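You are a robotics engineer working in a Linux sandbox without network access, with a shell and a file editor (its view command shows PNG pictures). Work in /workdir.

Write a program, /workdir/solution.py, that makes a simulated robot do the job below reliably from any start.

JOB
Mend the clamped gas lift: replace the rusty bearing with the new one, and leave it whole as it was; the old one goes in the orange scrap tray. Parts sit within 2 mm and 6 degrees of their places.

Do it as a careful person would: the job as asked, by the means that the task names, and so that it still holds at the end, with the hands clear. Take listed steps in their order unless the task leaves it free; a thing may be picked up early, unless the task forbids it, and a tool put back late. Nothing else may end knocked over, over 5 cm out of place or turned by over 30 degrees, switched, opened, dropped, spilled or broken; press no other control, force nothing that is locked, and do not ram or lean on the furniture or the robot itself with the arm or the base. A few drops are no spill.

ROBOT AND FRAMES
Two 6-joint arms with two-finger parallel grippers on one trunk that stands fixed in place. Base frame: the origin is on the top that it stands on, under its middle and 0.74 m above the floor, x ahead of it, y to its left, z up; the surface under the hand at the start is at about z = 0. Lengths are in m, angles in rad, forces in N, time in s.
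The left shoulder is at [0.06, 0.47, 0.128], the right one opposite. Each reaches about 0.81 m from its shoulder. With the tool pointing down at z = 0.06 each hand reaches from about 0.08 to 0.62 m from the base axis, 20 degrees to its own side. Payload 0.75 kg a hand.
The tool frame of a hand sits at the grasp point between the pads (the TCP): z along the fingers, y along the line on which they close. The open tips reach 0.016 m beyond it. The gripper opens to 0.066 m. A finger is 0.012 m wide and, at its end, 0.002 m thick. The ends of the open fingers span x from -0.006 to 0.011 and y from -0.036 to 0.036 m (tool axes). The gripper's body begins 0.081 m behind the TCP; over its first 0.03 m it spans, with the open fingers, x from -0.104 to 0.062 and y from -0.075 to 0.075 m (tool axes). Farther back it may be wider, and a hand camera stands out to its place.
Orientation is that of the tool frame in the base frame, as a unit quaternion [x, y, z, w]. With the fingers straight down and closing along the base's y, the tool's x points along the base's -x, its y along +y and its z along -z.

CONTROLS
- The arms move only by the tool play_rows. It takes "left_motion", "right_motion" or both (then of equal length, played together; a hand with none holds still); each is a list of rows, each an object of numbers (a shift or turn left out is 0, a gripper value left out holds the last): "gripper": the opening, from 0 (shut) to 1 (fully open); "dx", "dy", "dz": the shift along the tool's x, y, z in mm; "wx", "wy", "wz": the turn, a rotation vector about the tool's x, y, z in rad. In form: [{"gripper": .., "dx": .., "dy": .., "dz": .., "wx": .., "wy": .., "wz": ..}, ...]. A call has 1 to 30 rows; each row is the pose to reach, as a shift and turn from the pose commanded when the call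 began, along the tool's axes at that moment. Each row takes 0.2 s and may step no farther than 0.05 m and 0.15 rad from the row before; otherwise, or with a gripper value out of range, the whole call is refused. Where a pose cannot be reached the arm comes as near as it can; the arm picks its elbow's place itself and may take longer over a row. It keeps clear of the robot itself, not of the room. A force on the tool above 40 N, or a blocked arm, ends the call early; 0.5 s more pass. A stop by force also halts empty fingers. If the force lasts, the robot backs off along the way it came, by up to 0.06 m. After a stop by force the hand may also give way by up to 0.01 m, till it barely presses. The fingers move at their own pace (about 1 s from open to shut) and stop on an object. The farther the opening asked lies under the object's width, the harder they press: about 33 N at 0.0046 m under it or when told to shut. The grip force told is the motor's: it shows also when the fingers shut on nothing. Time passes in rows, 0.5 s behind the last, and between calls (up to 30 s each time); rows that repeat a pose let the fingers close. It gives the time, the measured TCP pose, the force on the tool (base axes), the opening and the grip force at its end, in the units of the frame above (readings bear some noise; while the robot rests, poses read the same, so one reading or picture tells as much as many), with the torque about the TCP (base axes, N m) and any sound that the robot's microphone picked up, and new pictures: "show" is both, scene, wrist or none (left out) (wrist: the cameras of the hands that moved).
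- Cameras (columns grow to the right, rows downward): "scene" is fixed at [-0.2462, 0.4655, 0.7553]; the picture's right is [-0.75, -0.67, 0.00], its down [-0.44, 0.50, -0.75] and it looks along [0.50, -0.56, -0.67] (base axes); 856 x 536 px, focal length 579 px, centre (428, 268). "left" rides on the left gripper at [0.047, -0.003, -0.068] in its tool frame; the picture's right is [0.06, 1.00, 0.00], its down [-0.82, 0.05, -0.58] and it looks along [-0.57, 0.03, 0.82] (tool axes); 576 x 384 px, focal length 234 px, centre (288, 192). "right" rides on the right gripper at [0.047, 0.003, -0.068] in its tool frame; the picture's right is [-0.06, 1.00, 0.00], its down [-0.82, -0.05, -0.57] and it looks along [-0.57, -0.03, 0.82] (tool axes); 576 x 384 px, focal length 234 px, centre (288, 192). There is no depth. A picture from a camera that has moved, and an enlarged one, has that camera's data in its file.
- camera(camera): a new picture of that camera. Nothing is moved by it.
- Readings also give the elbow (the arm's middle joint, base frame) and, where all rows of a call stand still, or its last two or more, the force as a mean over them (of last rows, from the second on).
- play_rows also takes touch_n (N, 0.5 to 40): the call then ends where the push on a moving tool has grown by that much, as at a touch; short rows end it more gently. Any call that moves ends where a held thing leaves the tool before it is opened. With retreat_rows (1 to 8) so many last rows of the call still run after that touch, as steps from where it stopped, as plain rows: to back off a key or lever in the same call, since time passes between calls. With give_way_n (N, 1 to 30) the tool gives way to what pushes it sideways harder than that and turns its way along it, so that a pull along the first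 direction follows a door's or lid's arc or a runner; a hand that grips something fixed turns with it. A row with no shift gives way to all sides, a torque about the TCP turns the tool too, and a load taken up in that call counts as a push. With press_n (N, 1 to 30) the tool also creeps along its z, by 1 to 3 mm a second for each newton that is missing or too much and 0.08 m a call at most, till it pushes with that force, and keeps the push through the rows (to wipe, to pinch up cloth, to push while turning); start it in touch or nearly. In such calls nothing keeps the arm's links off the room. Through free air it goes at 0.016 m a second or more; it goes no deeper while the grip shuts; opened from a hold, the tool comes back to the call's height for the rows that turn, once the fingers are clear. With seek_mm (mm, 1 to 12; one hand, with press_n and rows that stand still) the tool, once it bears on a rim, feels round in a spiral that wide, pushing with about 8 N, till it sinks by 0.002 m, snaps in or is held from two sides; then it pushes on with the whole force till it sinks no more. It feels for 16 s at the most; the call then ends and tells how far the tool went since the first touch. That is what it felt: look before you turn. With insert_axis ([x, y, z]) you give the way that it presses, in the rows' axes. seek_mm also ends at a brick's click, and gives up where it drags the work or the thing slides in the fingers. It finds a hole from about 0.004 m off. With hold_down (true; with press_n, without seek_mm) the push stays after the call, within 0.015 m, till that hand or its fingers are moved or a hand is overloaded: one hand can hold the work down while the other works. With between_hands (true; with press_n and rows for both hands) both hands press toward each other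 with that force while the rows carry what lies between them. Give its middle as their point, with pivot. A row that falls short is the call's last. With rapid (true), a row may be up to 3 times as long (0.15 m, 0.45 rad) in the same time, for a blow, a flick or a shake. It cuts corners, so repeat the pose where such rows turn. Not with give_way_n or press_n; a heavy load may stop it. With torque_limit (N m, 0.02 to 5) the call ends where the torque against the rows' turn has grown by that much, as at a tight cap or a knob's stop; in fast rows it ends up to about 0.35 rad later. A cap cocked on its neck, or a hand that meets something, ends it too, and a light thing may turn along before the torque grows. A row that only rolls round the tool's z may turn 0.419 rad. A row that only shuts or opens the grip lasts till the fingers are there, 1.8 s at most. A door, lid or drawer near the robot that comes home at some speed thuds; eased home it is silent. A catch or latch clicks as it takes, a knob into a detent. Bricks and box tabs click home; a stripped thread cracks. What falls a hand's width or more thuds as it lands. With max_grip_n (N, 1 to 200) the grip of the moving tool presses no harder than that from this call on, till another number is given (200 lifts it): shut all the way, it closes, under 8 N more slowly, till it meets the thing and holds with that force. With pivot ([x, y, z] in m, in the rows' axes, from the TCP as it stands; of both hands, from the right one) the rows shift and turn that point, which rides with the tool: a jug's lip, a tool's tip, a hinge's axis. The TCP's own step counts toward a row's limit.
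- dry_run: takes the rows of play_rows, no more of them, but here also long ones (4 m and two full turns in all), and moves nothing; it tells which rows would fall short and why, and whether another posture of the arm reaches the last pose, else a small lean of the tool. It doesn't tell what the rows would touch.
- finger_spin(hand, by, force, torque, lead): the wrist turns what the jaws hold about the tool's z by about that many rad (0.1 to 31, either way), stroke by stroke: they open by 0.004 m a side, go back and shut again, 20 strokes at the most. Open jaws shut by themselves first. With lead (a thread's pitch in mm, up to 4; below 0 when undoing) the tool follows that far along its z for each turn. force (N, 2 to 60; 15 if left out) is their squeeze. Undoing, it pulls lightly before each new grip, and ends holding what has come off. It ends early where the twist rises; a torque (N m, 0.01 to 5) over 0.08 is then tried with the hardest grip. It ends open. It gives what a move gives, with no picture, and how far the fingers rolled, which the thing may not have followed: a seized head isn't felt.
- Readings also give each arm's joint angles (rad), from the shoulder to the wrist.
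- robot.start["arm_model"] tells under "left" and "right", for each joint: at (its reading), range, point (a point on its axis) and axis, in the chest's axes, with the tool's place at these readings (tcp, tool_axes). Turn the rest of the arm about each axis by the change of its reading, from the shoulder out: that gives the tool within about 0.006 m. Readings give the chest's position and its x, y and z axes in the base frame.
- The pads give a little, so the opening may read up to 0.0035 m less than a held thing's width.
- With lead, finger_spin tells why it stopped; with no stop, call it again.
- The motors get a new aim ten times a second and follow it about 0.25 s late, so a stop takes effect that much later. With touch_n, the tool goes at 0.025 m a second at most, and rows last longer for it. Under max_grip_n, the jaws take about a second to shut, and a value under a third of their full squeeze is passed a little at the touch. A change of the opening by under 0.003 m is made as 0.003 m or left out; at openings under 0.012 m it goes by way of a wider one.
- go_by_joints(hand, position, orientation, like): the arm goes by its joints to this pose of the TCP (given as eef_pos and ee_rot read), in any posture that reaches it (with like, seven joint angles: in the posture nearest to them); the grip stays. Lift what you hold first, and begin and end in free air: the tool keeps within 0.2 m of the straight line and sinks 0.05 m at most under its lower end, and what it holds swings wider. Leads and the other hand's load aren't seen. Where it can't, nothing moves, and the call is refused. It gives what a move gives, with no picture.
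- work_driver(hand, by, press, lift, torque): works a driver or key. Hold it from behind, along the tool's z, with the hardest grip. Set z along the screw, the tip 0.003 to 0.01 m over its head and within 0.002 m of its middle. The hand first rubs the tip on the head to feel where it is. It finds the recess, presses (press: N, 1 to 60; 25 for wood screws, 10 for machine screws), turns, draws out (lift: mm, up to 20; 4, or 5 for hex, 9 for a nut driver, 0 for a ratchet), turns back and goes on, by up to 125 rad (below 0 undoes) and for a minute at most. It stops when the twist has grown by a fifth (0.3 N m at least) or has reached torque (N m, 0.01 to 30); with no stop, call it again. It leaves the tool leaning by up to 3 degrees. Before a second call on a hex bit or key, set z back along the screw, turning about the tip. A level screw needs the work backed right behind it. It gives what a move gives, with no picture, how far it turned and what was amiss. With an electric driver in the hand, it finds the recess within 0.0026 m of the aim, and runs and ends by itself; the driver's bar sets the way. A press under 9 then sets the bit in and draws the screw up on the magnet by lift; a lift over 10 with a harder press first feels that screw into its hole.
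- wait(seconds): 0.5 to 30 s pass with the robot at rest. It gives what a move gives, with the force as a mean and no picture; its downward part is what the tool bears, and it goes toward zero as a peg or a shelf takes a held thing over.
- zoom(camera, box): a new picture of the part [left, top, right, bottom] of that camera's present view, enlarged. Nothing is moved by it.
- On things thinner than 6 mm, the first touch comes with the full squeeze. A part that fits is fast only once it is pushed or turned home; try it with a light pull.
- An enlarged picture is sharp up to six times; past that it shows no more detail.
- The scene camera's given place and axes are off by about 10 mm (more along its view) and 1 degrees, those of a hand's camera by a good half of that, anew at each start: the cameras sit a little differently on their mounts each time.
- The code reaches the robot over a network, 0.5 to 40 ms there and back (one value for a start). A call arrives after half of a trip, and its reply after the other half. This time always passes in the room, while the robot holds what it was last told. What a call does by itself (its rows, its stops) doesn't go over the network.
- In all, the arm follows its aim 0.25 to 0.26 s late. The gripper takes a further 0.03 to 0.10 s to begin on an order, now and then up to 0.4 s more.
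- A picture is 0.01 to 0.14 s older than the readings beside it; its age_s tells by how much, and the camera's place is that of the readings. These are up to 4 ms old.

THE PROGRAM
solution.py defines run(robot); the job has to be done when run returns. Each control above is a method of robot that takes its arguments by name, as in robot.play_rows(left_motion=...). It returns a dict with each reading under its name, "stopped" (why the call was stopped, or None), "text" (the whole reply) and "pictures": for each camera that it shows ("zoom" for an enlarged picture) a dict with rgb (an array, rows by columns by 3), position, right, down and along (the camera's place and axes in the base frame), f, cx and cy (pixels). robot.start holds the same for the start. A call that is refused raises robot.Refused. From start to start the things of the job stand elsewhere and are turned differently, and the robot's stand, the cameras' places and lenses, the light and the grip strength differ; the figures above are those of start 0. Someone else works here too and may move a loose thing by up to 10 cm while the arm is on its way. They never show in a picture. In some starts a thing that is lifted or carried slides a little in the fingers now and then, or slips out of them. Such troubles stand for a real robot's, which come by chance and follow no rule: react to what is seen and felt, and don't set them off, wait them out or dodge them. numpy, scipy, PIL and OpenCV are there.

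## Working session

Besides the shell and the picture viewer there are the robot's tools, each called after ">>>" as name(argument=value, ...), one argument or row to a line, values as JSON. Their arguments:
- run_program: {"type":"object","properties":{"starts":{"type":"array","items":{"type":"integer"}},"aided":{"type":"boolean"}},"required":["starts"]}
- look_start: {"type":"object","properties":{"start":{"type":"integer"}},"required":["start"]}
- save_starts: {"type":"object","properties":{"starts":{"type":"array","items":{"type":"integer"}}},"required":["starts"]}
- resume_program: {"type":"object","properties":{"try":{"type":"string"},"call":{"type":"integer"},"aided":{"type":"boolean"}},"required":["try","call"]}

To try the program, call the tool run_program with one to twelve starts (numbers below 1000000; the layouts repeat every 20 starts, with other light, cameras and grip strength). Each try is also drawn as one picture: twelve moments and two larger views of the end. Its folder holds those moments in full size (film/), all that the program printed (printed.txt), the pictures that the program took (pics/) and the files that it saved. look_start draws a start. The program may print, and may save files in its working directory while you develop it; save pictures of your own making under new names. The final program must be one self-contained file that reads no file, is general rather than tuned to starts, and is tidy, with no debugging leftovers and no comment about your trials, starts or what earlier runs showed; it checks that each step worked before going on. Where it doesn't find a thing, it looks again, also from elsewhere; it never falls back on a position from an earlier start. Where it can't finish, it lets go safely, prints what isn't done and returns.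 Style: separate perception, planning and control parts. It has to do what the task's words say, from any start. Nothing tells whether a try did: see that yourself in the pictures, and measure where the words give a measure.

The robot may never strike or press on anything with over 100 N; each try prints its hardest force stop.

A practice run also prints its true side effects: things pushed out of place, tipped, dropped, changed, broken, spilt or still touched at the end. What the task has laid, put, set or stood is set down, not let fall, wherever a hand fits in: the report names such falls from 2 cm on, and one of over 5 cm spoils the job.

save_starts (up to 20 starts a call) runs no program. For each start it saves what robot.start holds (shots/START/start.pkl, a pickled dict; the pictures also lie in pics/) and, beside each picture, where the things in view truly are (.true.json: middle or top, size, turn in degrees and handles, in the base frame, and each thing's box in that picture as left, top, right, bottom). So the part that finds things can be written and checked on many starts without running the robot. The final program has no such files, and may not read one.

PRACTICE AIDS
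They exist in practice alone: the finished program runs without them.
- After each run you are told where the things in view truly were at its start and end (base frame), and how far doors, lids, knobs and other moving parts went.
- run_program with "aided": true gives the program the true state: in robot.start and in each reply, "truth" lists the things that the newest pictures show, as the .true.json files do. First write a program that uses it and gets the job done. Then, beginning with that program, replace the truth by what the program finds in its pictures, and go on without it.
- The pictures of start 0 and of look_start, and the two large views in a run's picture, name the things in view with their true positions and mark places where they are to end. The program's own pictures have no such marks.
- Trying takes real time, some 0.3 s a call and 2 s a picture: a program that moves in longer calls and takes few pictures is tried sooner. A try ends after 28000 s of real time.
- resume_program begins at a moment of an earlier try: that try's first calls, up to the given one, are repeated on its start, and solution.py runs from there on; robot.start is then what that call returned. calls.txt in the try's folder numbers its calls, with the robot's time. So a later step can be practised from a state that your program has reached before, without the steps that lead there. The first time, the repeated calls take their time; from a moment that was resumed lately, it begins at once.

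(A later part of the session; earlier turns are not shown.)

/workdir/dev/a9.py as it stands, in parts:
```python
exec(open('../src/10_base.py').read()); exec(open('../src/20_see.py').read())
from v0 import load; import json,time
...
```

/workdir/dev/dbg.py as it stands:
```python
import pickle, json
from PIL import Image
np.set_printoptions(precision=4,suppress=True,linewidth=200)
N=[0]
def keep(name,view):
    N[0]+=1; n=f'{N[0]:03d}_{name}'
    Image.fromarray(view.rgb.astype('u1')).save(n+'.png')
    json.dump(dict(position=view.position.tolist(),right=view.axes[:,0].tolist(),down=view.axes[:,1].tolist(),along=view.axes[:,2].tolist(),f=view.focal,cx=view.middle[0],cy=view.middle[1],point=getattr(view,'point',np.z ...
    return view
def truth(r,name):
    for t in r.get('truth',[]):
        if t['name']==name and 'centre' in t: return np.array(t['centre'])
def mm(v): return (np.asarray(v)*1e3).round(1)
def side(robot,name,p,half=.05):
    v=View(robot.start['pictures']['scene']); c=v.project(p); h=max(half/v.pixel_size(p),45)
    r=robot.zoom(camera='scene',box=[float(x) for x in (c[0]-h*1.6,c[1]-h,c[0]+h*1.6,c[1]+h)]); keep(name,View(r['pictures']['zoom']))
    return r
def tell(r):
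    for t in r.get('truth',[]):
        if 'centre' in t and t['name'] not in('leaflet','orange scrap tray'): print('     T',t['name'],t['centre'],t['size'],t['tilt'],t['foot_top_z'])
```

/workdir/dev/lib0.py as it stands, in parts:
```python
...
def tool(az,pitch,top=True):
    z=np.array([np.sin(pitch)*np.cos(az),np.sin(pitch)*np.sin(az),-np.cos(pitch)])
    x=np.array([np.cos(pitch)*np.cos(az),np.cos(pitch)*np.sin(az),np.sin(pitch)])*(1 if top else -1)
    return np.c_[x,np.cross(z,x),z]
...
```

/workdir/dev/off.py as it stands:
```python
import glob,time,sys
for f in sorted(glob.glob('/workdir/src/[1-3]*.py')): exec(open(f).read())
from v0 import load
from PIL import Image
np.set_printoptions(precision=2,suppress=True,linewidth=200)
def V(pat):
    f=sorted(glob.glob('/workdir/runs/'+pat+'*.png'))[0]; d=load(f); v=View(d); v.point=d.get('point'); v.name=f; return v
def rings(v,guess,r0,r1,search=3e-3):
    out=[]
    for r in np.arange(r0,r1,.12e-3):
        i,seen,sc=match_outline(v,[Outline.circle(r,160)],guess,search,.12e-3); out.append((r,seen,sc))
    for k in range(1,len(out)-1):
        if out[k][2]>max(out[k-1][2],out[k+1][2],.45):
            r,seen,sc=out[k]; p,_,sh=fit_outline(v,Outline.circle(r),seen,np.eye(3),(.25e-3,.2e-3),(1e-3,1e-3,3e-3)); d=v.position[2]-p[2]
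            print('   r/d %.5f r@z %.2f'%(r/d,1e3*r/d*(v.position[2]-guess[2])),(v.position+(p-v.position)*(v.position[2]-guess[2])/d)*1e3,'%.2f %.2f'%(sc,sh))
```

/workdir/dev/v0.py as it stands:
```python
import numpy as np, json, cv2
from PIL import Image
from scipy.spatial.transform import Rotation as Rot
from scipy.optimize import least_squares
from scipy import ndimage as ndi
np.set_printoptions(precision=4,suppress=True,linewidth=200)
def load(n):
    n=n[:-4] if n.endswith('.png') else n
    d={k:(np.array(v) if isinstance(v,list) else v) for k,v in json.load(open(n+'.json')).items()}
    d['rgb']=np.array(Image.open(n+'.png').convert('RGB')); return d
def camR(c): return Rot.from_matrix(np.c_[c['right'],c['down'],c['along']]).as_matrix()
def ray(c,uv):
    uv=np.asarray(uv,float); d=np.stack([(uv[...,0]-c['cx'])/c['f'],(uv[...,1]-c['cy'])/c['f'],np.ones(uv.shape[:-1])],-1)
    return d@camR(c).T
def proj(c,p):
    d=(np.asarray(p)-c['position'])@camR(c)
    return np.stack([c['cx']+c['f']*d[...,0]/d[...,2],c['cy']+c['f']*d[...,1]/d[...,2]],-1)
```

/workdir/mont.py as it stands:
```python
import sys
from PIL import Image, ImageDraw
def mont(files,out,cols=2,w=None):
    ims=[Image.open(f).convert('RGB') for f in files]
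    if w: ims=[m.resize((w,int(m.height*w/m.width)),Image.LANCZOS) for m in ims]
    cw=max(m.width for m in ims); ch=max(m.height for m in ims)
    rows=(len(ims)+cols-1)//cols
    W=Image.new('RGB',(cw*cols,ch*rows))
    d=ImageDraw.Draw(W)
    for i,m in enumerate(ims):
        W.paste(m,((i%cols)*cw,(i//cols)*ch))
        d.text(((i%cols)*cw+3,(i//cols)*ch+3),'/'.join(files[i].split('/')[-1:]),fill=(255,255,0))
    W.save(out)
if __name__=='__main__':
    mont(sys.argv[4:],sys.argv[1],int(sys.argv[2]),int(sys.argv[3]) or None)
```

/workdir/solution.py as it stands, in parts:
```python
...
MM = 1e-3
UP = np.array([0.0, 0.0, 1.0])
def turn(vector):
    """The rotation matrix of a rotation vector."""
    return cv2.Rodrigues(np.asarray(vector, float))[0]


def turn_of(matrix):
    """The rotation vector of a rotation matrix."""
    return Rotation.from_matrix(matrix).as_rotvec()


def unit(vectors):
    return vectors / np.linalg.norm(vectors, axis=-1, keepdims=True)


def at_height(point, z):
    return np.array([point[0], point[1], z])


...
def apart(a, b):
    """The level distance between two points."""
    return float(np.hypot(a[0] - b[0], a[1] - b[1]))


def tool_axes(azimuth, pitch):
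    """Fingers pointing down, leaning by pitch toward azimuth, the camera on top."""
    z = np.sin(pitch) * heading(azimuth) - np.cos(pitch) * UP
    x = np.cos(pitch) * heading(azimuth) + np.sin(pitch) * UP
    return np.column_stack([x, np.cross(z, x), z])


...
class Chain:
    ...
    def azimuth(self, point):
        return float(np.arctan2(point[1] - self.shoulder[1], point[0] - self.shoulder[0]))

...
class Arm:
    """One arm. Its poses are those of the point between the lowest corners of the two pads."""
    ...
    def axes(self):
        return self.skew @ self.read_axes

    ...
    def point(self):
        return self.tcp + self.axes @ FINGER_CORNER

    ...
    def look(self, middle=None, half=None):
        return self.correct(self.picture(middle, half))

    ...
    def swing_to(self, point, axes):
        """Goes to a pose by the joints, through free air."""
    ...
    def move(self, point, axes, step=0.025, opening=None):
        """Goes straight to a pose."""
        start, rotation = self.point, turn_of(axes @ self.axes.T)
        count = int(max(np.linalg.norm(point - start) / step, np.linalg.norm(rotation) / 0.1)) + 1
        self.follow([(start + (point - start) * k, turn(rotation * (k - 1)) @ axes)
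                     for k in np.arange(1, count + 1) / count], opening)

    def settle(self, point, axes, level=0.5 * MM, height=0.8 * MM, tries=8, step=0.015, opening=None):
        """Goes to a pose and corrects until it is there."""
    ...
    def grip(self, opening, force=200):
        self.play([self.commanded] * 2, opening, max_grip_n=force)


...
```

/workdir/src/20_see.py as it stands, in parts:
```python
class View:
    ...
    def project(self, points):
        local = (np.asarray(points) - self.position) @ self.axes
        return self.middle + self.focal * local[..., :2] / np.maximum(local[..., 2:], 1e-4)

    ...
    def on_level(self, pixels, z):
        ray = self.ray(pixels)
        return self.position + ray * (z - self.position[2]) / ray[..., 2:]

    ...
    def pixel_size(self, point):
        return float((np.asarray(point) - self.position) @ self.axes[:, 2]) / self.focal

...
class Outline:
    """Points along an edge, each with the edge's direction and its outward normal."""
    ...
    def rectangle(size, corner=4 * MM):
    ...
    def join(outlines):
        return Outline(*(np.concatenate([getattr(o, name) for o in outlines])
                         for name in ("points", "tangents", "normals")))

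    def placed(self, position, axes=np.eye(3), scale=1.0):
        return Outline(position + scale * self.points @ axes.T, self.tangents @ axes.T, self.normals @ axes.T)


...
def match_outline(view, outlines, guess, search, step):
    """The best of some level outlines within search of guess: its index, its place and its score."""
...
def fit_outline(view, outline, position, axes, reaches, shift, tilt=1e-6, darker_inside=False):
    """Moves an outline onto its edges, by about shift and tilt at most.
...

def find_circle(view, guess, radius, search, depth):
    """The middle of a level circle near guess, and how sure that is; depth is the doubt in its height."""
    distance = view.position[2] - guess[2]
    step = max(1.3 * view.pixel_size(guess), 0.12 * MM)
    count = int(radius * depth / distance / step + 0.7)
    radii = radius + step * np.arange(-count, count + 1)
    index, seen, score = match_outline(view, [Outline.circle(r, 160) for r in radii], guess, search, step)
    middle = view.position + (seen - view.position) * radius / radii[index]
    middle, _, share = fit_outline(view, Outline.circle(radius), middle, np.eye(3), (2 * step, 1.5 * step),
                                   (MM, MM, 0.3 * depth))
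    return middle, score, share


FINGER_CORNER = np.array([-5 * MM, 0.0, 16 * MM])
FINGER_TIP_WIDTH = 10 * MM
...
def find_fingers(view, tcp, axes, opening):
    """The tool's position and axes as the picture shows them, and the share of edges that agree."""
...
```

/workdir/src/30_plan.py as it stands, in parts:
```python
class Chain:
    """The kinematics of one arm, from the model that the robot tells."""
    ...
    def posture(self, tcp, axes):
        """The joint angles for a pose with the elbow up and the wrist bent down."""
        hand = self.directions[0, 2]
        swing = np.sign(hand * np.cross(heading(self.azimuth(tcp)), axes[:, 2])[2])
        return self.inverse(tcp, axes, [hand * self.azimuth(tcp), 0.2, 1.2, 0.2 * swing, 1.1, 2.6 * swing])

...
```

```bash
cd /workdir/src; python3 - <<'E'
s=open('20_see.py').read()
a=s.index('def find_circle'); b=s.index('FINGER_CORNER =')
s=s[:a]+'''def find_round(view, guess, rims, search, depth):
    """The top of an upright round thing near guess, and how sure that is.

    rims lists its circular edges as (radius, depth under the top); depth is the doubt in its height."""
    outline = Outline.join([Outline.circle(radius).placed(-below * UP) for radius, below in rims])
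    flat = Outline(view.on_level(view.project(guess + outline.points), guess[2]) - guess,
                   outline.tangents, outline.normals)
    radius = max(radius for radius, _ in rims)
    step = max(1.3 * view.pixel_size(guess), 0.12 * MM)
    count = int(radius * depth / (view.position[2] - guess[2]) / step + 0.7)
    scales = 1 + step / radius * np.arange(-count, count + 1)
    index, seen, score = match_outline(view, [flat.placed(0, scale=s) for s in scales], guess, search, step)
    top = view.position + (seen - view.position) / scales[index]
    top, _, share = fit_outline(view, outline, top, np.eye(3), (2 * step, 1.5 * step), (MM, MM, 0.3 * depth))
    return top, score, share


'''+s[b:]
open('20_see.py','w').write(s)
s=open('../dev/dbg.py').read()
s=s.replace("[float(x) for x in (c[0]-h*1.6,c[1]-h,c[0]+h*1.6,c[1]+h)]","np.clip([c[0]-h*1.6,c[1]-h,c[0]+h*1.6,c[1]+h],0,[856,536,856,536]).tolist()")
open('../dev/dbg.py','w').write(s)
E
cd ../dev; cat > exp.py <<'E'
PITCH=np.radians(30)
RIMS=dict(cap=[(8.05*MM,0),(9.6*MM,1.6*MM)],brass=[(11.92*MM,0)],tube=[(22.6*MM,0),(23.5*MM,.8*MM)],pin=[(2.03*MM,0),(3.02*MM,MM)],rod=[(3*MM,0),(4*MM,MM)])
def calib(A):
    v=keep('fing',A.look(A.point,.042)); p,R,sh=find_fingers(v,v.tcp,v.tool,A.opening)
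    A.mount=R.T@(v.position-p),R.T@v.axes; print('mount',mm(A.mount[0]),sh)
def relevel(A,up):
    A.skew=turn(np.cross(up,UP))@A.skew; print('skew',np.degrees(turn_of(A.skew)))
def find_rect(v,guess,size,search):
    o=Outline.rectangle(size); c=[(a,s) for a in np.radians(np.arange(-8,9,2)) for s in (.95,1,1.05)]
    i,seen,sc=match_outline(v,[o.placed(0,turn(a*UP),s) for a,s in c],guess,search,1.5*MM)
    a,s=c[i]; p=v.position+(seen-v.position)/s
    p,R,sh=fit_outline(v,o,p,turn(a*UP),(5*MM,3*MM,2*MM,1.5*MM,MM),.01,.05); print('rect',mm(p),np.degrees(turn_of(R)),round(sc,2),sh); return p,R
def circle(A,name,guess,search=3*MM,depth=3*MM):
    rims=RIMS[name.split('_')[0]]; r=max(a for a,b in rims)
    v=keep(name,A.look(guess,r+search+3*MM)); c,sc,sh=find_round(v,guess,rims,search,depth)
    print(' circle',name,mm(c),'d',mm(c-guess),'from pt',mm(c-v.point),round(sc,2),round(sh,2)); return c,v
def level_lift(A,name,top,height,search):
    top,v=circle(A,name,top,search,6*MM)
    v2=keep('plate',A.look(top-height*UP,.1)); P,Rp=find_rect(v2,top-height*UP,(.08,.12),.03); up=unit(top-P); print('len',mm(np.linalg.norm(top-P)))
    relevel(A,up); return v.tcp+turn(np.cross(up,UP))@(top-v.tcp)
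u=lambda R:unit(at_height(R[:,2],0))
def pick(A,name,top,depth,ahead,R,rise):
    r=max(a for a,b in RIMS[name])
    A.settle(top+[0,0,.012],R,MM,2*MM,opening=2*r+.012); top,v=circle(A,name,top,3*MM,3*MM)
    goal=top-depth*UP-ahead*u(R)
    A.settle(goal,R); c,v=circle(A,name+'_at',top,2*MM,2*MM)
    A.grip(0); print('grip',name,mm(A.opening),A.reply[A.side+'_grip_force'],'F',A.force,'moved',mm(A.point-goal)); c,v=circle(A,name+'_held',c,2*MM,2*MM)
    held=v.tool.T@(c-v.point); p0=A.point
    for k in rise:
        A.move(at_height(goal,p0[2]+k),R,step=.004 if k<.03 else .012); print('  rise',k,mm(A.point-p0),'F',A.force,mm(A.opening),A.reply['stopped'],A.reply.get('sound'))
    c,v=circle(A,name+'_up',A.point+A.axes@held,2*MM,2*MM); held2=v.tool.T@(c-v.point); print('held',mm(held),mm(held2))
    return held2,top
def put(A,name,held,seat,R,clear):
    r=max(a for a,b in RIMS[name])
    goal=seat-R@held
    A.move(goal+[0,0,.04],R); A.settle(goal+[0,0,clear],R); circle(A,name+'_over',A.point+A.axes@held,2*MM,2*MM)
    A.move(goal,R,step=.002); print('  down',mm(A.point-goal),'F',A.force); circle(A,name+'_down',A.point+A.axes@held,2*MM,2*MM)
    A.grip(2*r+.008); A.move(goal+[0,0,.03],R,step=.008); return circle(A,name+'_left',seat,3*MM,3*MM)[0]
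E
cat > e9.py <<'E'
def run(robot):
    L=truth(robot.start,'retaining cap'); L[2]=0; B=L+[-.02,-.21,.006]; NB=truth(robot.start,'new bearing')
    A=Arm(robot,'right')
    RB=tool_axes(A.chain.azimuth(B)+.35,PITCH); RL=tool_axes(A.chain.azimuth(L)+.35,PITCH)
    A.swing_to(B+[0,0,.08],RB); calib(A)
    for i in range(2):
        v=keep('board',A.look()); B,Rb=find_rect(v,B,(.09,.17),.03); relevel(A,Rb[:,2]); B=v.tcp+turn(np.cross(Rb[:,2],UP))@(B-v.tcp)
        A.move(B+[0,0,.07],RB)
    yaw=turn_of(Rb)[2]; skB=A.skew
    pegs=[B+turn(yaw*UP)@[x,y,.020] for y in(.05,0,-.05) for x in(.025,-.025)]
    pegs=sorted(pegs,key=lambda p:-min(apart(p,NB),.04))[:4]
    for i,p in enumerate(pegs):
        A.move(p+[0,0,.012],RB); pegs[i],_=circle(A,'pin',p,7*MM,3*MM)
    bB=A.bias.copy()
    A.move(at_height(B,.27),RB); A.move(L+[0,0,.27],RL)
    cap=L+[0,0,.209+B[2]]
    for i in range(2):
        cap=level_lift(A,'cap',cap,.207,25*MM if i==0 else 4*MM); A.move(cap+[0,0,.03],RL)
    skL=A.skew; bL=A.bias.copy()
    def toB():
        nonlocal bL
        bL=A.bias.copy(); A.move(at_height(A.point,.25),RL); A.skew=skB; A.bias=bB.copy(); A.move(at_height(B,.22),RB)
    def toL():
        nonlocal bB
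        bB=A.bias.copy(); A.move(at_height(B,.24),RB); A.skew=skL; A.bias=bL.copy(); A.move(at_height(cap,.25),RL)
    held,cap=pick(A,'cap',cap,12*MM,1.5*MM,RL,(.002,.004,.008,.016,.03))
    toB(); put(A,'cap',held,pegs[0]+[0,0,.008],RB,.012); toL()
    held,top=pick(A,'brass',cap-[0,0,.017],3.4*MM,.5*MM,RL,(.004,.02,.03))
    toB(); put(A,'brass',held,pegs[1]-[0,0,.004],RB,.012); toL()
    for h in (.04,.008):
        A.settle(cap+[0,0,h],RL,MM,2*MM,opening=.066); circle(A,'rod',cap-[0,0,.003],2*MM,4*MM); tube,_=circle(A,'tube',top-[0,0,.004],2*MM,4*MM)
    RT=tool_axes(A.chain.azimuth(L)+.35,np.radians(60))
    A.move(cap+[0,0,.02],RT); tube=level_lift(A,'tube',tube,.186,8*MM)
    held,tube=pick(A,'tube',tube,22*MM,0*MM,RT,(.01,.03,.06,.09,.12,.155)); keep('tube_all',A.look()); keep('tube_z',A.look(A.point-.08*UP,.05))
    tell(side(robot,'s_lift',L+[0,0,.2],.12)); tell(side(robot,'s_lift',L+[0,0,.18],.04))
    A2=Arm(robot,'left'); R2=tool_axes(A2.chain.azimuth(L)-.3,np.radians(100))
    A2.swing_to(L+[0,0,.12]-.08*u(R2),R2); keep('left',A2.look()); v=keep('left',A2.look(L+[0,0,.19],.05)); tell(robot.camera(camera='left'))
    A2.move(L+[0,0,.14]-.08*u(R2),tool_axes(A2.chain.azimuth(L)-.3,np.radians(125))); keep('left',A2.look()); v=keep('left',A2.look(L+[0,0,.21],.04))
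    A2.move(L+[0,0,.2]-.18*u(R2),R2)
    S=np.array([.36,-.5,0]); RS=tool_axes(A.chain.azimuth(S)+.35,np.radians(60))
    A.move(at_height(B,A.point[2]),tool_axes(A.chain.azimuth(B)+.35,np.radians(60))); A.move(at_height(S,.2),RS); keep('tube_all',A.look())
    goal=at_height(S,B[2]-.006+.121)-RS@held; A.settle(goal+[0,0,.01],RS,2*MM,MM); A.move(goal-[0,0,.004],RS,step=.002); print('down',mm(A.point-goal),A.force)
    A.grip(.066); A.move(goal+[0,0,.06],RS); keep('tube_left',A.look())
    A.move(at_height(B,.27),RB); toL()
    for h in (.04,.015,-.002):
        A.settle(cap+[0,0,h],RL,MM,2*MM,opening=.066); circle(A,'rod',cap-[0,0,.003],2*MM,4*MM); keep('stack',A.look(cap-[0,0,.035],.02))
    tell(robot.camera(camera='right'))
E
cat > /workdir/mk.sh <<'E'
#!/bin/bash
cd /workdir; cat src/[1-4]*.py dev/dbg.py dev/exp.py dev/$1.py > solution.py; python3 -m py_compile solution.py
E
/workdir/mk.sh e9
```

```text
(no output)
```

>>> run_program(
  starts=[2],
  aided=true,
)

```text
start 2: the program crashed; ended at 126 s after 117 calls; force stops 0; side effects: gl tube is still touched; picture: runs/011_start2/film.png
truly, at the start (base frame, m): new bearing middle [0.205, -0.21, 0.022], turned -90.0 degrees; outer tube middle [0.25, -0.05, 0.133], turned -90.0 degrees; brass washer middle [0.25, -0.05, 0.196], turned -90.0 degrees; retaining cap middle [0.25, -0.05, 0.207], turned -90.0 degrees; orange scrap tray top [0.203, 0.181, 0.004], turned -62.0 degrees; orange scrap tray middle [0.203, 0.181, 0.014], turned -62.0 degrees
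truly, at the end (base frame, m): rubber bumper middle [0.25, -0.05, 0.135], turned -90.0 degrees; thrust washer middle [0.25, -0.05, 0.171], turned -89.0 degrees; new bearing middle [0.205, -0.21, 0.022], turned -90.0 degrees; thrust washer middle [0.25, -0.05, 0.181], turned -90.0 degrees; cushion ring middle [0.25, -0.05, 0.187], turned -90.0 degrees; outer tube middle [0.249, -0.049, 0.28], turned -87.0 degrees; brass washer middle [0.256, -0.261, 0.02], turned -93.0 degrees; retaining cap middle [0.255, -0.21, 0.026], turned -110.0 degrees; rusty bearing middle [0.25, -0.05, 0.176], turned -89.0 degrees; orange scrap tray top [0.203, 0.181, 0.004], turned -62.0 degrees; leaflet middle [0.477, -0.002, 0.133], turned -98.0 degrees; orange scrap tray middle [0.203, 0.181, 0.014], turned -62.0 degrees
.25, -0.05, 0.171] [0.029, 0.029, 0.003] 2 [0.17, 0.173]
     T new bearing [0.205, -0.21, 0.022] [0.026, 0.025, 0.007] 0 [0.018, 0.025]
     T thrust washer [0.25, -0.05, 0.181] [0.029, 0.029, 0.003] 2 [0.18, 0.183]
     T cushion ring [0.25, -0.05, 0.187] [0.025, 0.025, 0.008] 2 [0.183, 0.191]
     T outer tube [0.249, -0.048, 0.28] [0.05, 0.049, 0.121] 1 [0.219, 0.341]
     T brass washer [0.256, -0.261, 0.02] [0.024, 0.024, 0.004] 0 [0.018, 0.022]
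     T retaining cap [0.255, -0.21, 0.026] [0.019, 0.018, 0.016] 0 [0.018, 0.034]
     T rusty bearing [0.25, -0.05, 0.176] [0.026, 0.025, 0.007] 2 [0.173, 0.18]
     T rubber bumper [0.25, -0.05, 0.135] [0.026, 0.026, 0.02] 0 [0.125, 0.145]
     T thrust washer [0.25, -0.05, 0.171] [0.029, 0.029, 0.003] 2 [0.17, 0.173]
     T new bearing [0.205, -0.21, 0.022] [0.026, 0.025, 0.007] 0 [0.018, 0.025]
     T thrust washer [0.25, -0.05, 0.181] [0.029, 0.029, 0.003] 2 [0.18, 0.183]
     T cushion ring [0.25, -0.05, 0.187] [0.025, 0.025, 0.008] 2 [0.183, 0.191]
     T outer tube [0.249, -0.048, 0.28] [0.05, 0.049, 0.121] 1 [0.219, 0.341]
     T brass washer [0.256, -0.261, 0.02] [0.024, 0.024, 0.004] 0 [0.018, 0.022]
     T retaining cap [0.255, -0.21, 0.026] [0.019, 0.018, 0.016] 0 [0.018, 0.034]
     T rusty bearing [0.25, -0.05, 0.176] [0.026, 0.025, 0.007] 2 [0.173, 0.18]
Traceback (most recent call last):
  File "solution.py", line 520, in run
    A2.swing_to(L+[0,0,.12]-.08*u(R2),R2); keep('left',A2.look()); v=keep('left',A2.look(L+[0,0,.19],.05)); tell(robot.camera(camera='left'))
    ~~~~~~~~~~~^^^^^^^^^^^^^^^^^^^^^^^^^^
  File "solution.py", line 382, in swing_to
    self.take(self.robot.go_by_joints(hand=self.side, position=tcp.tolist(), like=angles.tolist(),
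              ~~~~~~~~~~~~~~~~~~~~~~~^^^^^^^^^^^^^^^^^^^^^^^^^^^^^^^^^^^^^^^^^^^^^^^^^^^^^^^^^^^^^
Refused: it found no way there; nothing moved
```

```bash
cd /workdir/runs/011_start2; grep -v '  T ' printed.txt | sed -n '11,68p' | cut -c1-150; tail -3 calls.txt | cut -c1-200; python3 /workdir/mont.py /tmp/m1.png 5 384 $(ls 0*.png | tail -n +13)
```

```text
rect [251.6 -47.2   3.2] [ 0.2239 -0.1178  1.8096] 0.67 0.6818181818181818
len 206.9
skew [ 1.0433  3.1019 -0.0238]
 circle cap [249.3 -50.6 209.9] d [-0.3  0.  -0. ] from pt [ -4.8   1.6 -26.4] 0.87 0.91
rect [249.3 -50.8   2.8] [ 0.6237 -0.4616  1.8766] 0.67 0.6742424242424242
len 207.1
skew [ 1.0929  3.1138 -0.0225]
   settle 7 miss [-0.4 -0.7  0.8] bias [-4.1  0.4  2.7]
 circle cap [249.2 -50.5 210.1] d [-0.1  0.1  0.1] from pt [ -0.9   0.4 -11.2] 0.79 0.94
   settle 1 miss [-0.4  0.2 -0.7] bias [-4.3  0.4  2.4]
 circle cap_at [248.6 -50.5 210.1] d [-0.5 -0.  -0. ] from pt [-0.9  2.6 11.3] 0.88 0.92
grip cap 17.4 32.9 F [1.2 1.5 3.2] moved [-0.3  0.5  1. ]
 circle cap_held [249.  -50.5 210.4] d [ 0.4 -0.   0.4] from pt [ 0.   1.8 11.3] 0.83 0.8
  rise 0.002 [-0.3 -0.2  2. ] F [1.7 3.4 1.5] 17.7 None None
  rise 0.004 [-0.3 -0.3  3.7] F [ 2.1  2.5 -0.4] 17.7 None None
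  rise 0.008 [ 0.4 -0.4  7.9] F [1.3 1.9 0.4] 17.7 None None
  rise 0.016 [ 1.   0.6 16.7] F [3.  6.1 2.4] 17.7 None None
  rise 0.03 [ 0.1 -0.6 28.6] F [-0.2  1.5 -1.8] 17.7 None None
 circle cap_up [248.9 -51.1 238.8] d [ 0.  -0.9 -0.2] from pt [ 0.   1.9 11. ] 0.83 0.95
held [ 7.2 -0.1 -8.9] [ 7.1 -0.1 -8.7]
   settle 8 miss [-0.3  0.4  0.7] bias [-4.   2.4  4.2]
 circle cap_over [ 251.9 -211.8   42.1] d [ 0.2 -0.9 -0.3] from pt [ 0.6  1.8 10.9] 0.83 0.91
  down [0.1 0.5 2.5] F [-1.7 -1.8  0.1]
 circle cap_down [ 251.7 -210.8   33.5] d [ 0.2 -0.7 -0.1] from pt [ 0.6  1.8 11. ] 0.85 0.93
 circle cap_left [ 252.3 -210.8   30. ] d [ 0.9 -0.2 -1.1] from pt [  0.6   1.4 -20.7] 0.83 1.0
   settle 1 miss [ 0.3 -0.  -0.2] bias [-4.2  0.4  2.4]
 circle brass [249.  -50.3 194.1] d [-0.2  0.2  1. ] from pt [ -0.2   1.  -11.3] 0.91 0.94
   settle 1 miss [ 0.2  0.4 -0.5] bias [-4.1  0.5  2.2]
 circle brass_at [248.9 -50.4 194.1] d [-0.1 -0.1  0.1] from pt [-0.3  1.6  2.9] 0.92 0.89
grip brass 22.3 32.6 F [0.6 1.2 4.4] moved [-0.5  0.5  0.7]
 circle brass_held [248.9 -50.2 192.5] d [-0.   0.1 -1.6] from pt [0.1 1.1 1.4] 0.74 0.7
  rise 0.004 [ 0.4 -0.9  4.2] F [1.6 2.1 2.7] 21.1 None None
  rise 0.02 [ 0.7  0.4 19.6] F [2.1 4.1 0.9] 21.1 None None
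  rise 0.03 [ 0.8 -0.5 28.4] F [ 0.3  2.4 -1.3] 21.1 None None
 circle brass_up [250.  -49.9 222.6] d [ 0.7 -0.1  1.5] from pt [0.2 2.  2.9] 0.65 0.73
held [ 1.6  0.  -0.7] [ 3.2  0.1 -1.6]
   settle 6 miss [0.  0.3 0.1] bias [-4.1  2.2  3.2]
 circle brass_over [ 251.5 -263.    28.6] d [ 0.  -0.9 -1.6] from pt [0.5 1.6 1.3] 0.63 0.69
  down [0.6 0.8 1. ] F [-0.1 -1.2  0.9]
 circle brass_down [ 252.2 -262.2   17.9] d [ 0.1 -1.2 -1.5] from pt [0.5 1.6 1.3] 0.62 0.69
 circle brass_left [ 253.2 -262.3   19.3] d [ 1.7 -0.5  1. ] from pt [  1.3   0.3 -26.8] 0.87 1.0
   settle 1 miss [ 0.2 -0.4  0.1] bias [-4.   0.4  2.3]
 circle rod [249.6 -50.2 202.8] d [ 0.4  0.3 -4.3] from pt [  0.5   0.8 -47.3] 0.61 0.5
 circle tube [249.8 -50.1 189.6] d [ 0.8  0.2 -0.5] from pt [  0.7   0.9 -60.5] 0.8 0.96
   settle 1 miss [0.3 0.4 0.3] bias [-4.   0.5  2.3]
 circle rod [249.3 -50.3 202.5] d [ 0.1  0.2 -4.6] from pt [  0.3   1.4 -15.1] 0.63 0.5
 circle tube [249.6 -50.2 189.6] d [ 0.6  0.1 -0.5] from pt [  0.5   1.5 -28. ] 0.77 0.96
 circle tube [245.3 -49.7 185.8] d [-4.3  0.4 -3.9] from pt [ -5.5   1.8 -42.2] 0.89 0.8
rect [247.8 -50.5  13.7] [ 4.591  -2.6822  1.1899] 0.53 0.5
len 172.0
skew [ 1.3567  3.9259 -0.0231]
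   settle 1 miss [0.2 0.5 0.3] bias [-3.9  0.7  2.4]
 circle tube [244.3 -49.5 186.8] d [-0.3  0.   0.9] from pt [ -0.4   1.8 -10.6] 0.87 0.76
   settle 5 miss [-0.   0.2  0. ] bias [-4.2  1.   2.7]
 circle tube_at [243.5 -49.5 186.2] d [-0.8  0.  -0.6] from pt [-1.3  1.4 21.7] 0.88 0.77
grip tube 47.7 32.3 F [ 0.2 -0.7 -0.3] moved [-1.2  0.5 -0.1]
 circle tube_held [243.4 -49.2 186.3] d [-0.   0.2  0.1] from pt [ 0.   0.9 22.1] 0.88 0.91
  rise 0.01 [ 0.1 -0.7  2.2] F [ 2.8  3.9 -4. ] 47.4 None None
114 124.9 s zoom
115 125.1 s zoom
116 125.3 s zoom
```

View /tmp/m1.png

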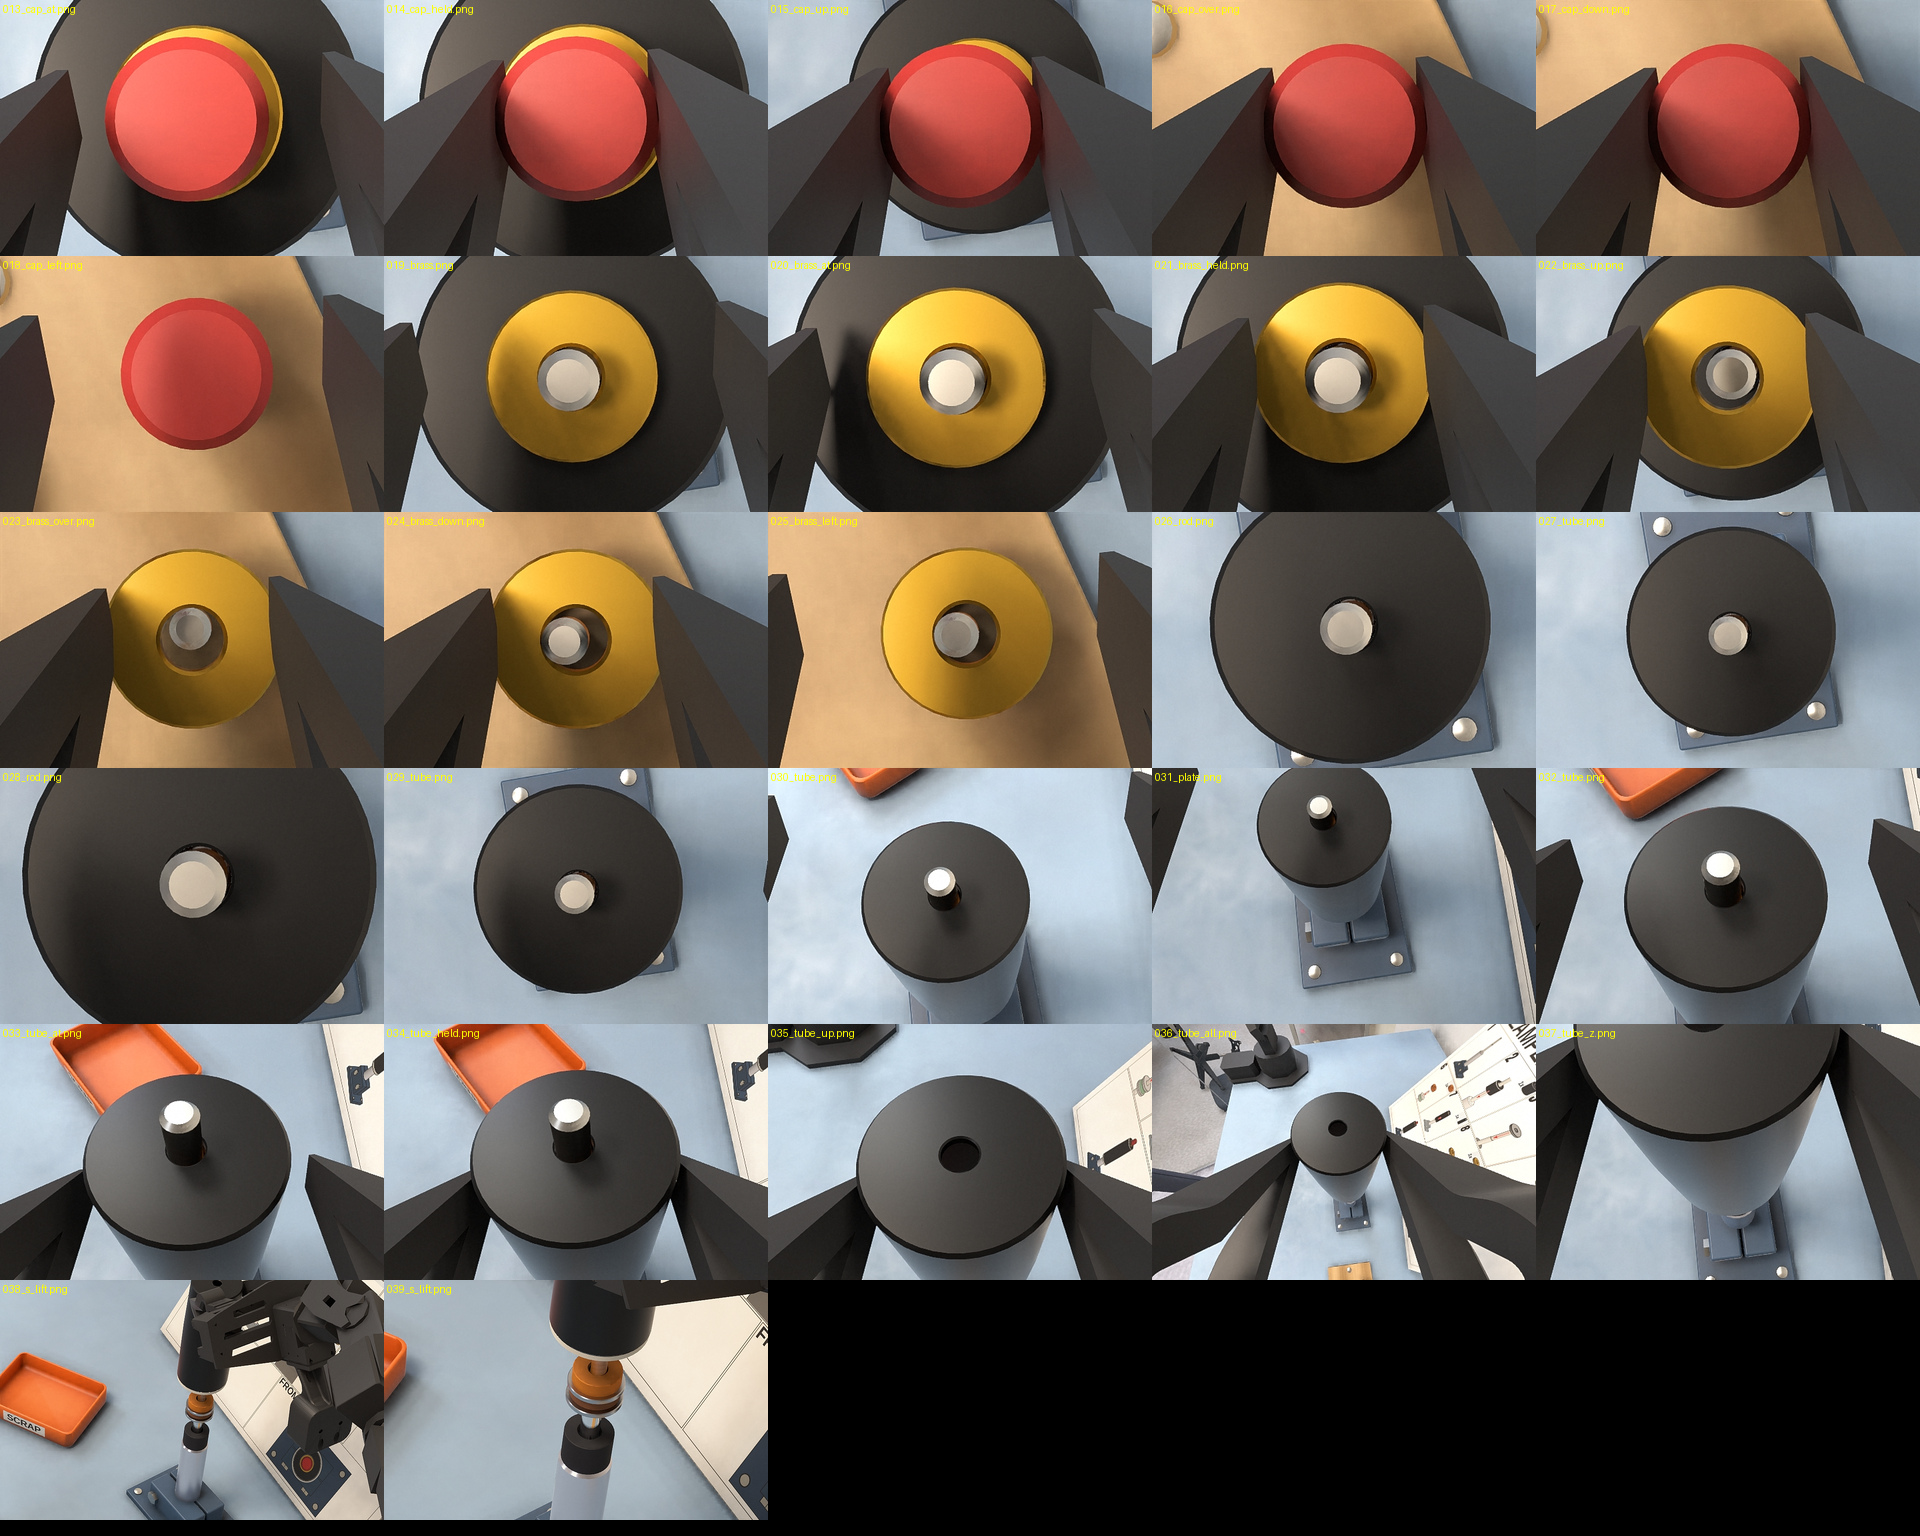

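```bash
cd /workdir/runs/011_start2; grep -v '  T ' printed.txt | sed -n '68,76p' | cut -c1-150; cd /workdir/dev; cat > a11.py <<'E'
exec(open('off.py').read())
import pickle
s=pickle.load(open('/workdir/shots/2/start.pkl','rb'))
C=Chain(s['arm_model']['left'],np.array(s['chest position'])); L=np.array([.25,-.05,0])
for pit in (90,100,110,125,140):
  for psi in (-.6,-.3,.3):
    R=tool_axes(C.azimuth(L)+psi,np.radians(pit)); u=unit(at_height(R[:,2],0))
    q,e=C.posture(L+[0,0,.15]-.06*u,R); print(pit,psi,q,round(e,4))
E
python3 a11.py; python3 ../mont.py /tmp/m1.png 2 0 ../runs/011_start2/{037,039}*.png
```

```text
  rise 0.01 [ 0.1 -0.7  2.2] F [ 2.8  3.9 -4. ] 47.4 None None
  rise 0.03 [ 1.4 -1.1 23.2] F [ 1.8  2.8 -3.8] 47.4 None None
  rise 0.06 [ 1.  -0.7 52.7] F [ 2.8  1.9 -4. ] 47.4 None None
  rise 0.09 [ 1.1 -0.8 81.7] F [ 0.2 -0.6 -5.1] 47.4 None None
  rise 0.12 [  2.9   0.4 112.6] F [ 3.6  4.5 -2.3] 47.4 None None
  rise 0.155 [  1.4   0.8 146.9] F [ 3.1  4.  -1.3] 47.4 None None
 circle tube_up [244.9 -48.7 333.7] d [ 0.3 -1.6  0. ] from pt [ 0.1  0.5 22.5] 0.89 0.78
held [ 19.5  -0.1 -10.4] [ 19.5  -0.1 -11.3]
Traceback (most recent call last):
90 -0.6 [0.81 0.41 2.02 2.02 1.22 0.62] 0.0
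90 -0.3 [0.97 0.3  2.24 2.51 1.07 0.34] 0.0
90 0.3 [ 1.47  0.3   2.24 -2.51  1.07 -0.34] 0.0
100 -0.6 [0.82 0.51 2.02 2.14 1.41 0.51] 0.0
100 -0.3 [0.98 0.41 2.23 2.59 1.32 0.26] 0.0
100 0.3 [ 1.46  0.41  2.23 -2.59  1.32 -0.26] 0.0
110 -0.6 [0.84 0.61 1.99 2.25 1.6  0.44] 0.0
110 -0.3 [0.99 0.53 2.19 2.65 1.56 0.2 ] 0.0
110 0.3 [ 1.45  0.53  2.19 -2.65  1.56 -0.21] 0.0
125 -0.6 [0.89 0.77 1.89 2.39 1.86 0.39] 0.0
125 -0.3 [1.03 0.71 2.07 2.73 1.86 0.17] 0.0
125 0.3 [ 1.41  0.71  2.07 -2.73  1.86 -0.17] 0.0
140 -0.6 [0.96 0.92 1.75 2.55 2.08 0.41] 0.0
140 -0.3 [1.07 0.87 1.9  2.81 2.1  0.18] 0.0
140 0.3 [ 1.37  0.87  1.9  -2.81  2.1  -0.19] 0.0
```

View /tmp/m1.png

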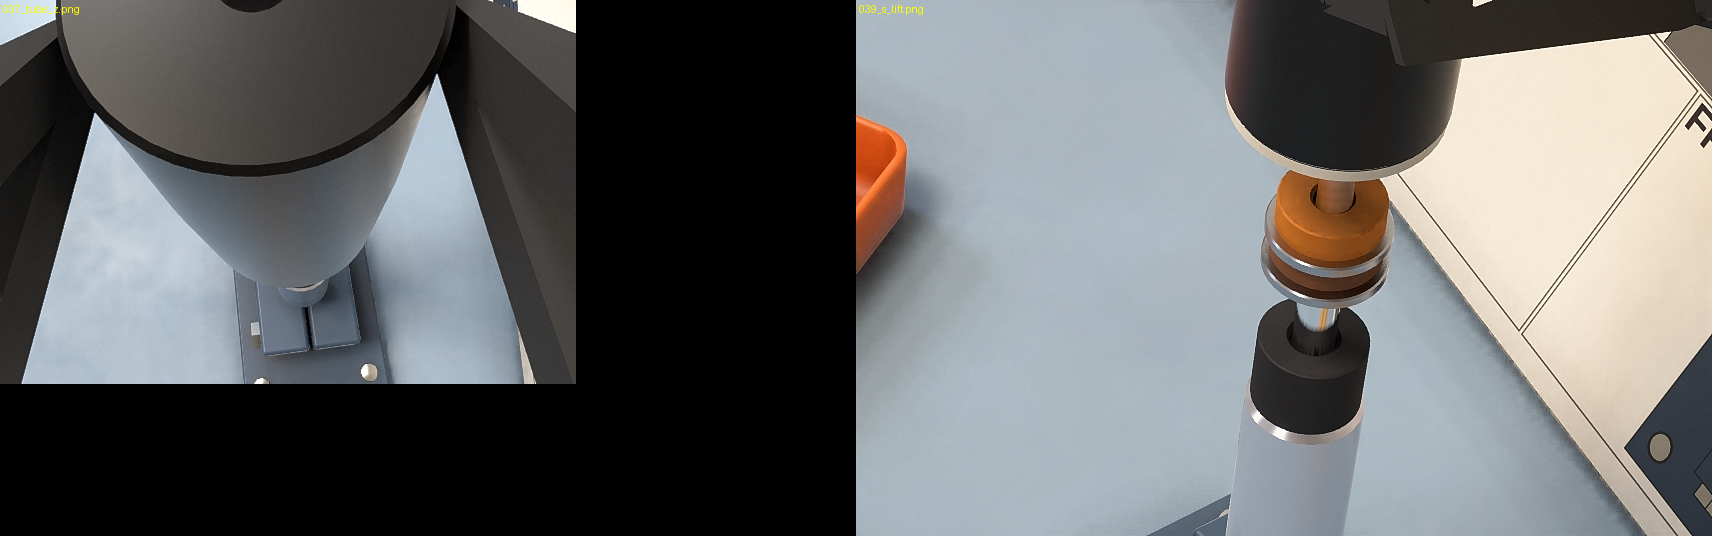

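```bash
cd /workdir/dev; python3 - <<'E'
s=open('e9.py').read()
a=s.index("    tell(side(robot,'s_lift',L+[0,0,.2],.12))"); b=s.index("    S=np.array")
s=s[:a]+'''    A.move(A.point+[0,0,.05],RT)
    A2=Arm(robot,'left'); az=A2.chain.azimuth(L)-.6; R2=tool_axes(az,np.radians(30))
    A2.swing_to(L+[0,0,.2]-.16*u(R2),R2)
    R2=tool_axes(az,np.radians(135)); A2.move(L+[0,0,.19]-.1*u(R2),R2); A2.move(L+[0,0,.19]-.05*u(R2),R2); keep('left',A2.look()); v=keep('left',A2.look(L+[0,0,.27],.04)); keep('left',A2.look(L+[0,0,.19],.03)); tell(robot.camera(camera='left'))
    A2.move(L+[0,0,.2]-.2*u(R2),R2)
'''+s[b:]
s=s.replace("held,tube=pick(A,'tube',tube,22*MM,0*MM,RT,(.01,.03,.06,.09,.12,.155))","held,tube=pick(A,'tube',tube,22*MM,0*MM,RT,(.01,.06,.16))")
s=s.replace("; tube=level_lift(A,'tube',tube,.186,8*MM)","; tube,_=circle(A,'tube',tube,8*MM,6*MM)")
s+='''    held,top=pick(A,'ring',cap-[0,0,.024],5.5*MM,.5*MM,RL,(.004,.02,.035))
    toB(); put(A,'ring',held,pegs[2],RB,.012); toL()
    for h in (.04,.015,-.002):
        A.settle(cap+[0,0,h],RL,MM,2*MM,opening=.066); circle(A,'rod',cap-[0,0,.008],2*MM,4*MM); keep('stack',A.look(cap-[0,0,.035],.02))
    held,top=pick(A,'steel',cap-[0,0,.032],5.5*MM,.5*MM,RL,(.004,.02,.04))
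    toB(); put(A,'steel',held,pegs[3]-[0,0,.005],RB,.012); toL()
    for h in (.04,.015,-.002):
        A.settle(cap+[0,0,h],RL,MM,2*MM,opening=.066); circle(A,'rod',cap-[0,0,.008],2*MM,4*MM); keep('stack',A.look(cap-[0,0,.035],.02))
    tell(robot.camera(camera='right'))
'''
open('e9.py','w').write(s)
s=open('exp.py').read()
s=s.replace("rod=[","ring=[(12*MM,0)],steel=[(14.2*MM,0)],bearing=[(12.7*MM,0)],rod=[")
open('exp.py','w').write(s)
E
/workdir/mk.sh e9
```

```text
(no output)
```

>>> run_program(
  starts=[2],
  aided=true,
)

```text
start 2: the program ran to its end; ended at 273 s after 246 calls; force stops 0; side effects: none; picture: runs/012_start2/film.png
truly, at the start (base frame, m): new bearing middle [0.205, -0.21, 0.022], turned -90.0 degrees; outer tube middle [0.25, -0.05, 0.133], turned -90.0 degrees; brass washer middle [0.25, -0.05, 0.196], turned -90.0 degrees; retaining cap middle [0.25, -0.05, 0.207], turned -90.0 degrees; orange scrap tray top [0.203, 0.181, 0.004], turned -62.0 degrees; orange scrap tray middle [0.203, 0.181, 0.014], turned -62.0 degrees
truly, at the end (base frame, m): rubber bumper middle [0.25, -0.05, 0.135], turned -90.0 degrees; thrust washer middle [0.25, -0.05, 0.171], turned -84.0 degrees; new bearing middle [0.205, -0.21, 0.022], turned -90.0 degrees; thrust washer middle [0.255, -0.31, 0.02], turned -88.0 degrees; cushion ring middle [0.194, -0.288, 0.01], turned 42.0 degrees; outer tube middle [0.374, -0.507, 0.061], turned -161.0 degrees; brass washer middle [0.256, -0.26, 0.02], turned -91.0 degrees; retaining cap middle [0.255, -0.21, 0.026], turned -111.0 degrees; rusty bearing middle [0.25, -0.05, 0.176], turned -116.0 degrees; orange scrap tray top [0.199, 0.176, 0.004], turned -67.0 degrees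; orange scrap tray middle [0.199, 0.176, 0.014], turned -67.0 degrees; leaflet middle [0.477, -0.002, 0.133], turned -98.0 degrees
-0.3 -0.1  0.3] from pt [  0.1   1.2 -23.4] 0.54 0.48
   settle 1 miss [ 0.7  0.3 -1.9] bias [ -5.9   5.5 -12.4]
 circle rod [249.1 -50.3 201.8] d [-0.1 -0.1 -0.3] from pt [ 0.1  1.2 -8.2] 0.58 0.45
   settle 5 miss [0.1 0.3 0.2] bias [ -5.4   6.8 -14.1]
 circle steel [248.3 -50.5 178.1] d [-0.9 -0.3  0. ] from pt [ -1.    1.  -11.7] 0.82 0.86
   settle 4 miss [ 0.2 -0.3 -0. ] bias [ -4.7   6.4 -15.7]
 circle steel_at [248.4 -50.9 178.2] d [ 0.1 -0.5  0.2] from pt [-0.2  1.   5.7] 0.8 0.85
grip steel 25.7 33.5 F [-0.7 -2.2  2.1] moved [-0.1  0.3 -0.1]
 circle steel_held [248.7 -50.9 178.7] d [0.3 0.1 0.4] from pt [0.  0.9 6.2] 0.64 0.72
  rise 0.004 [-0.2 -0.1  0.4] F [-2.3 -1.7 -3.7] 25.7 None None
  rise 0.02 [ 0.3  0.6 16.8] F [1.9 3.  3.6] 25.7 None None
  rise 0.04 [ 1.5  1.3 34.4] F [1.4 3.8 0.2] 25.7 None None
 circle steel_up [250.  -49.3 212.9] d [ 0.3 -0.9 -0.2] from pt [0.1 1.  6.2] 0.65 0.75
held [ 3.8 -0.1 -5. ] [ 3.8 -0.1 -5. ]
   settle 8 miss [-0.4  0.4 -6.3] bias [ -1.7   9.6 -11.6]
 circle steel_over [ 252.  -314.6   35.6] d [ 0.4 -1.  -0.1] from pt [0.3 0.9 6.2] 0.68 0.74
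  down [0.5 0.2 6.8] F [ 0.5  0.  -0.8]
 circle steel_down [ 251.5 -314.    24.2] d [-0.1 -1.  -0. ] from pt [0.3 0.9 6.2] 0.69 0.78
 circle steel_left [ 251.2 -313.4   19.9] d [ 0.2 -0.1  2.5] from pt [ -1.4   1.1 -27.6] 0.87 1.0
   settle 3 miss [-0.3  0.2  1.5] bias [ -4.8   6.4 -13.4]
 circle rod [249.  -49.7 202.4] d [-0.2  0.5  0.3] from pt [ -0.6   1.4 -46.2] 0.5 0.5
   settle 4 miss [-0.5 -0.7  0.9] bias [ -5.6   5.1 -13.8]
 circle rod [249.  -50.1 202.5] d [-0.2  0.1  0.4] from pt [ -1.    0.4 -21.9] 0.61 0.5
   settle 1 miss [-0.2  0.7  1.5] bias [ -5.7   5.3 -13.4]
 circle rod [249.1 -50.3 202.3] d [-0.1 -0.1  0.3] from pt [-0.8  1.5 -4.3] 0.68 0.49
     T rubber bumper [0.25, -0.05, 0.135] [0.026, 0.026, 0.02] 0 [0.125, 0.145]
     T thrust washer [0.25, -0.05, 0.171] [0.029, 0.029, 0.003] 1 [0.17, 0.173]
     T new bearing [0.205, -0.21, 0.022] [0.026, 0.025, 0.007] 0 [0.018, 0.025]
     T thrust washer [0.255, -0.31, 0.02] [0.029, 0.029, 0.003] 0 [0.018, 0.021]
     T cushion ring [0.194, -0.288, 0.01] [0.025, 0.025, 0.008] 180 [0.006, 0.014]
     T outer tube [0.374, -0.507, 0.061] [0.05, 0.049, 0.121] 0 [0.0, 0.121]
     T brass washer [0.256, -0.26, 0.02] [0.024, 0.024, 0.004] 0 [0.018, 0.022]
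     T retaining cap [0.255, -0.21, 0.026] [0.019, 0.018, 0.016] 0 [0.018, 0.034]
     T rusty bearing [0.25, -0.05, 0.176] [0.026, 0.025, 0.007] 1 [0.173, 0.18]
```

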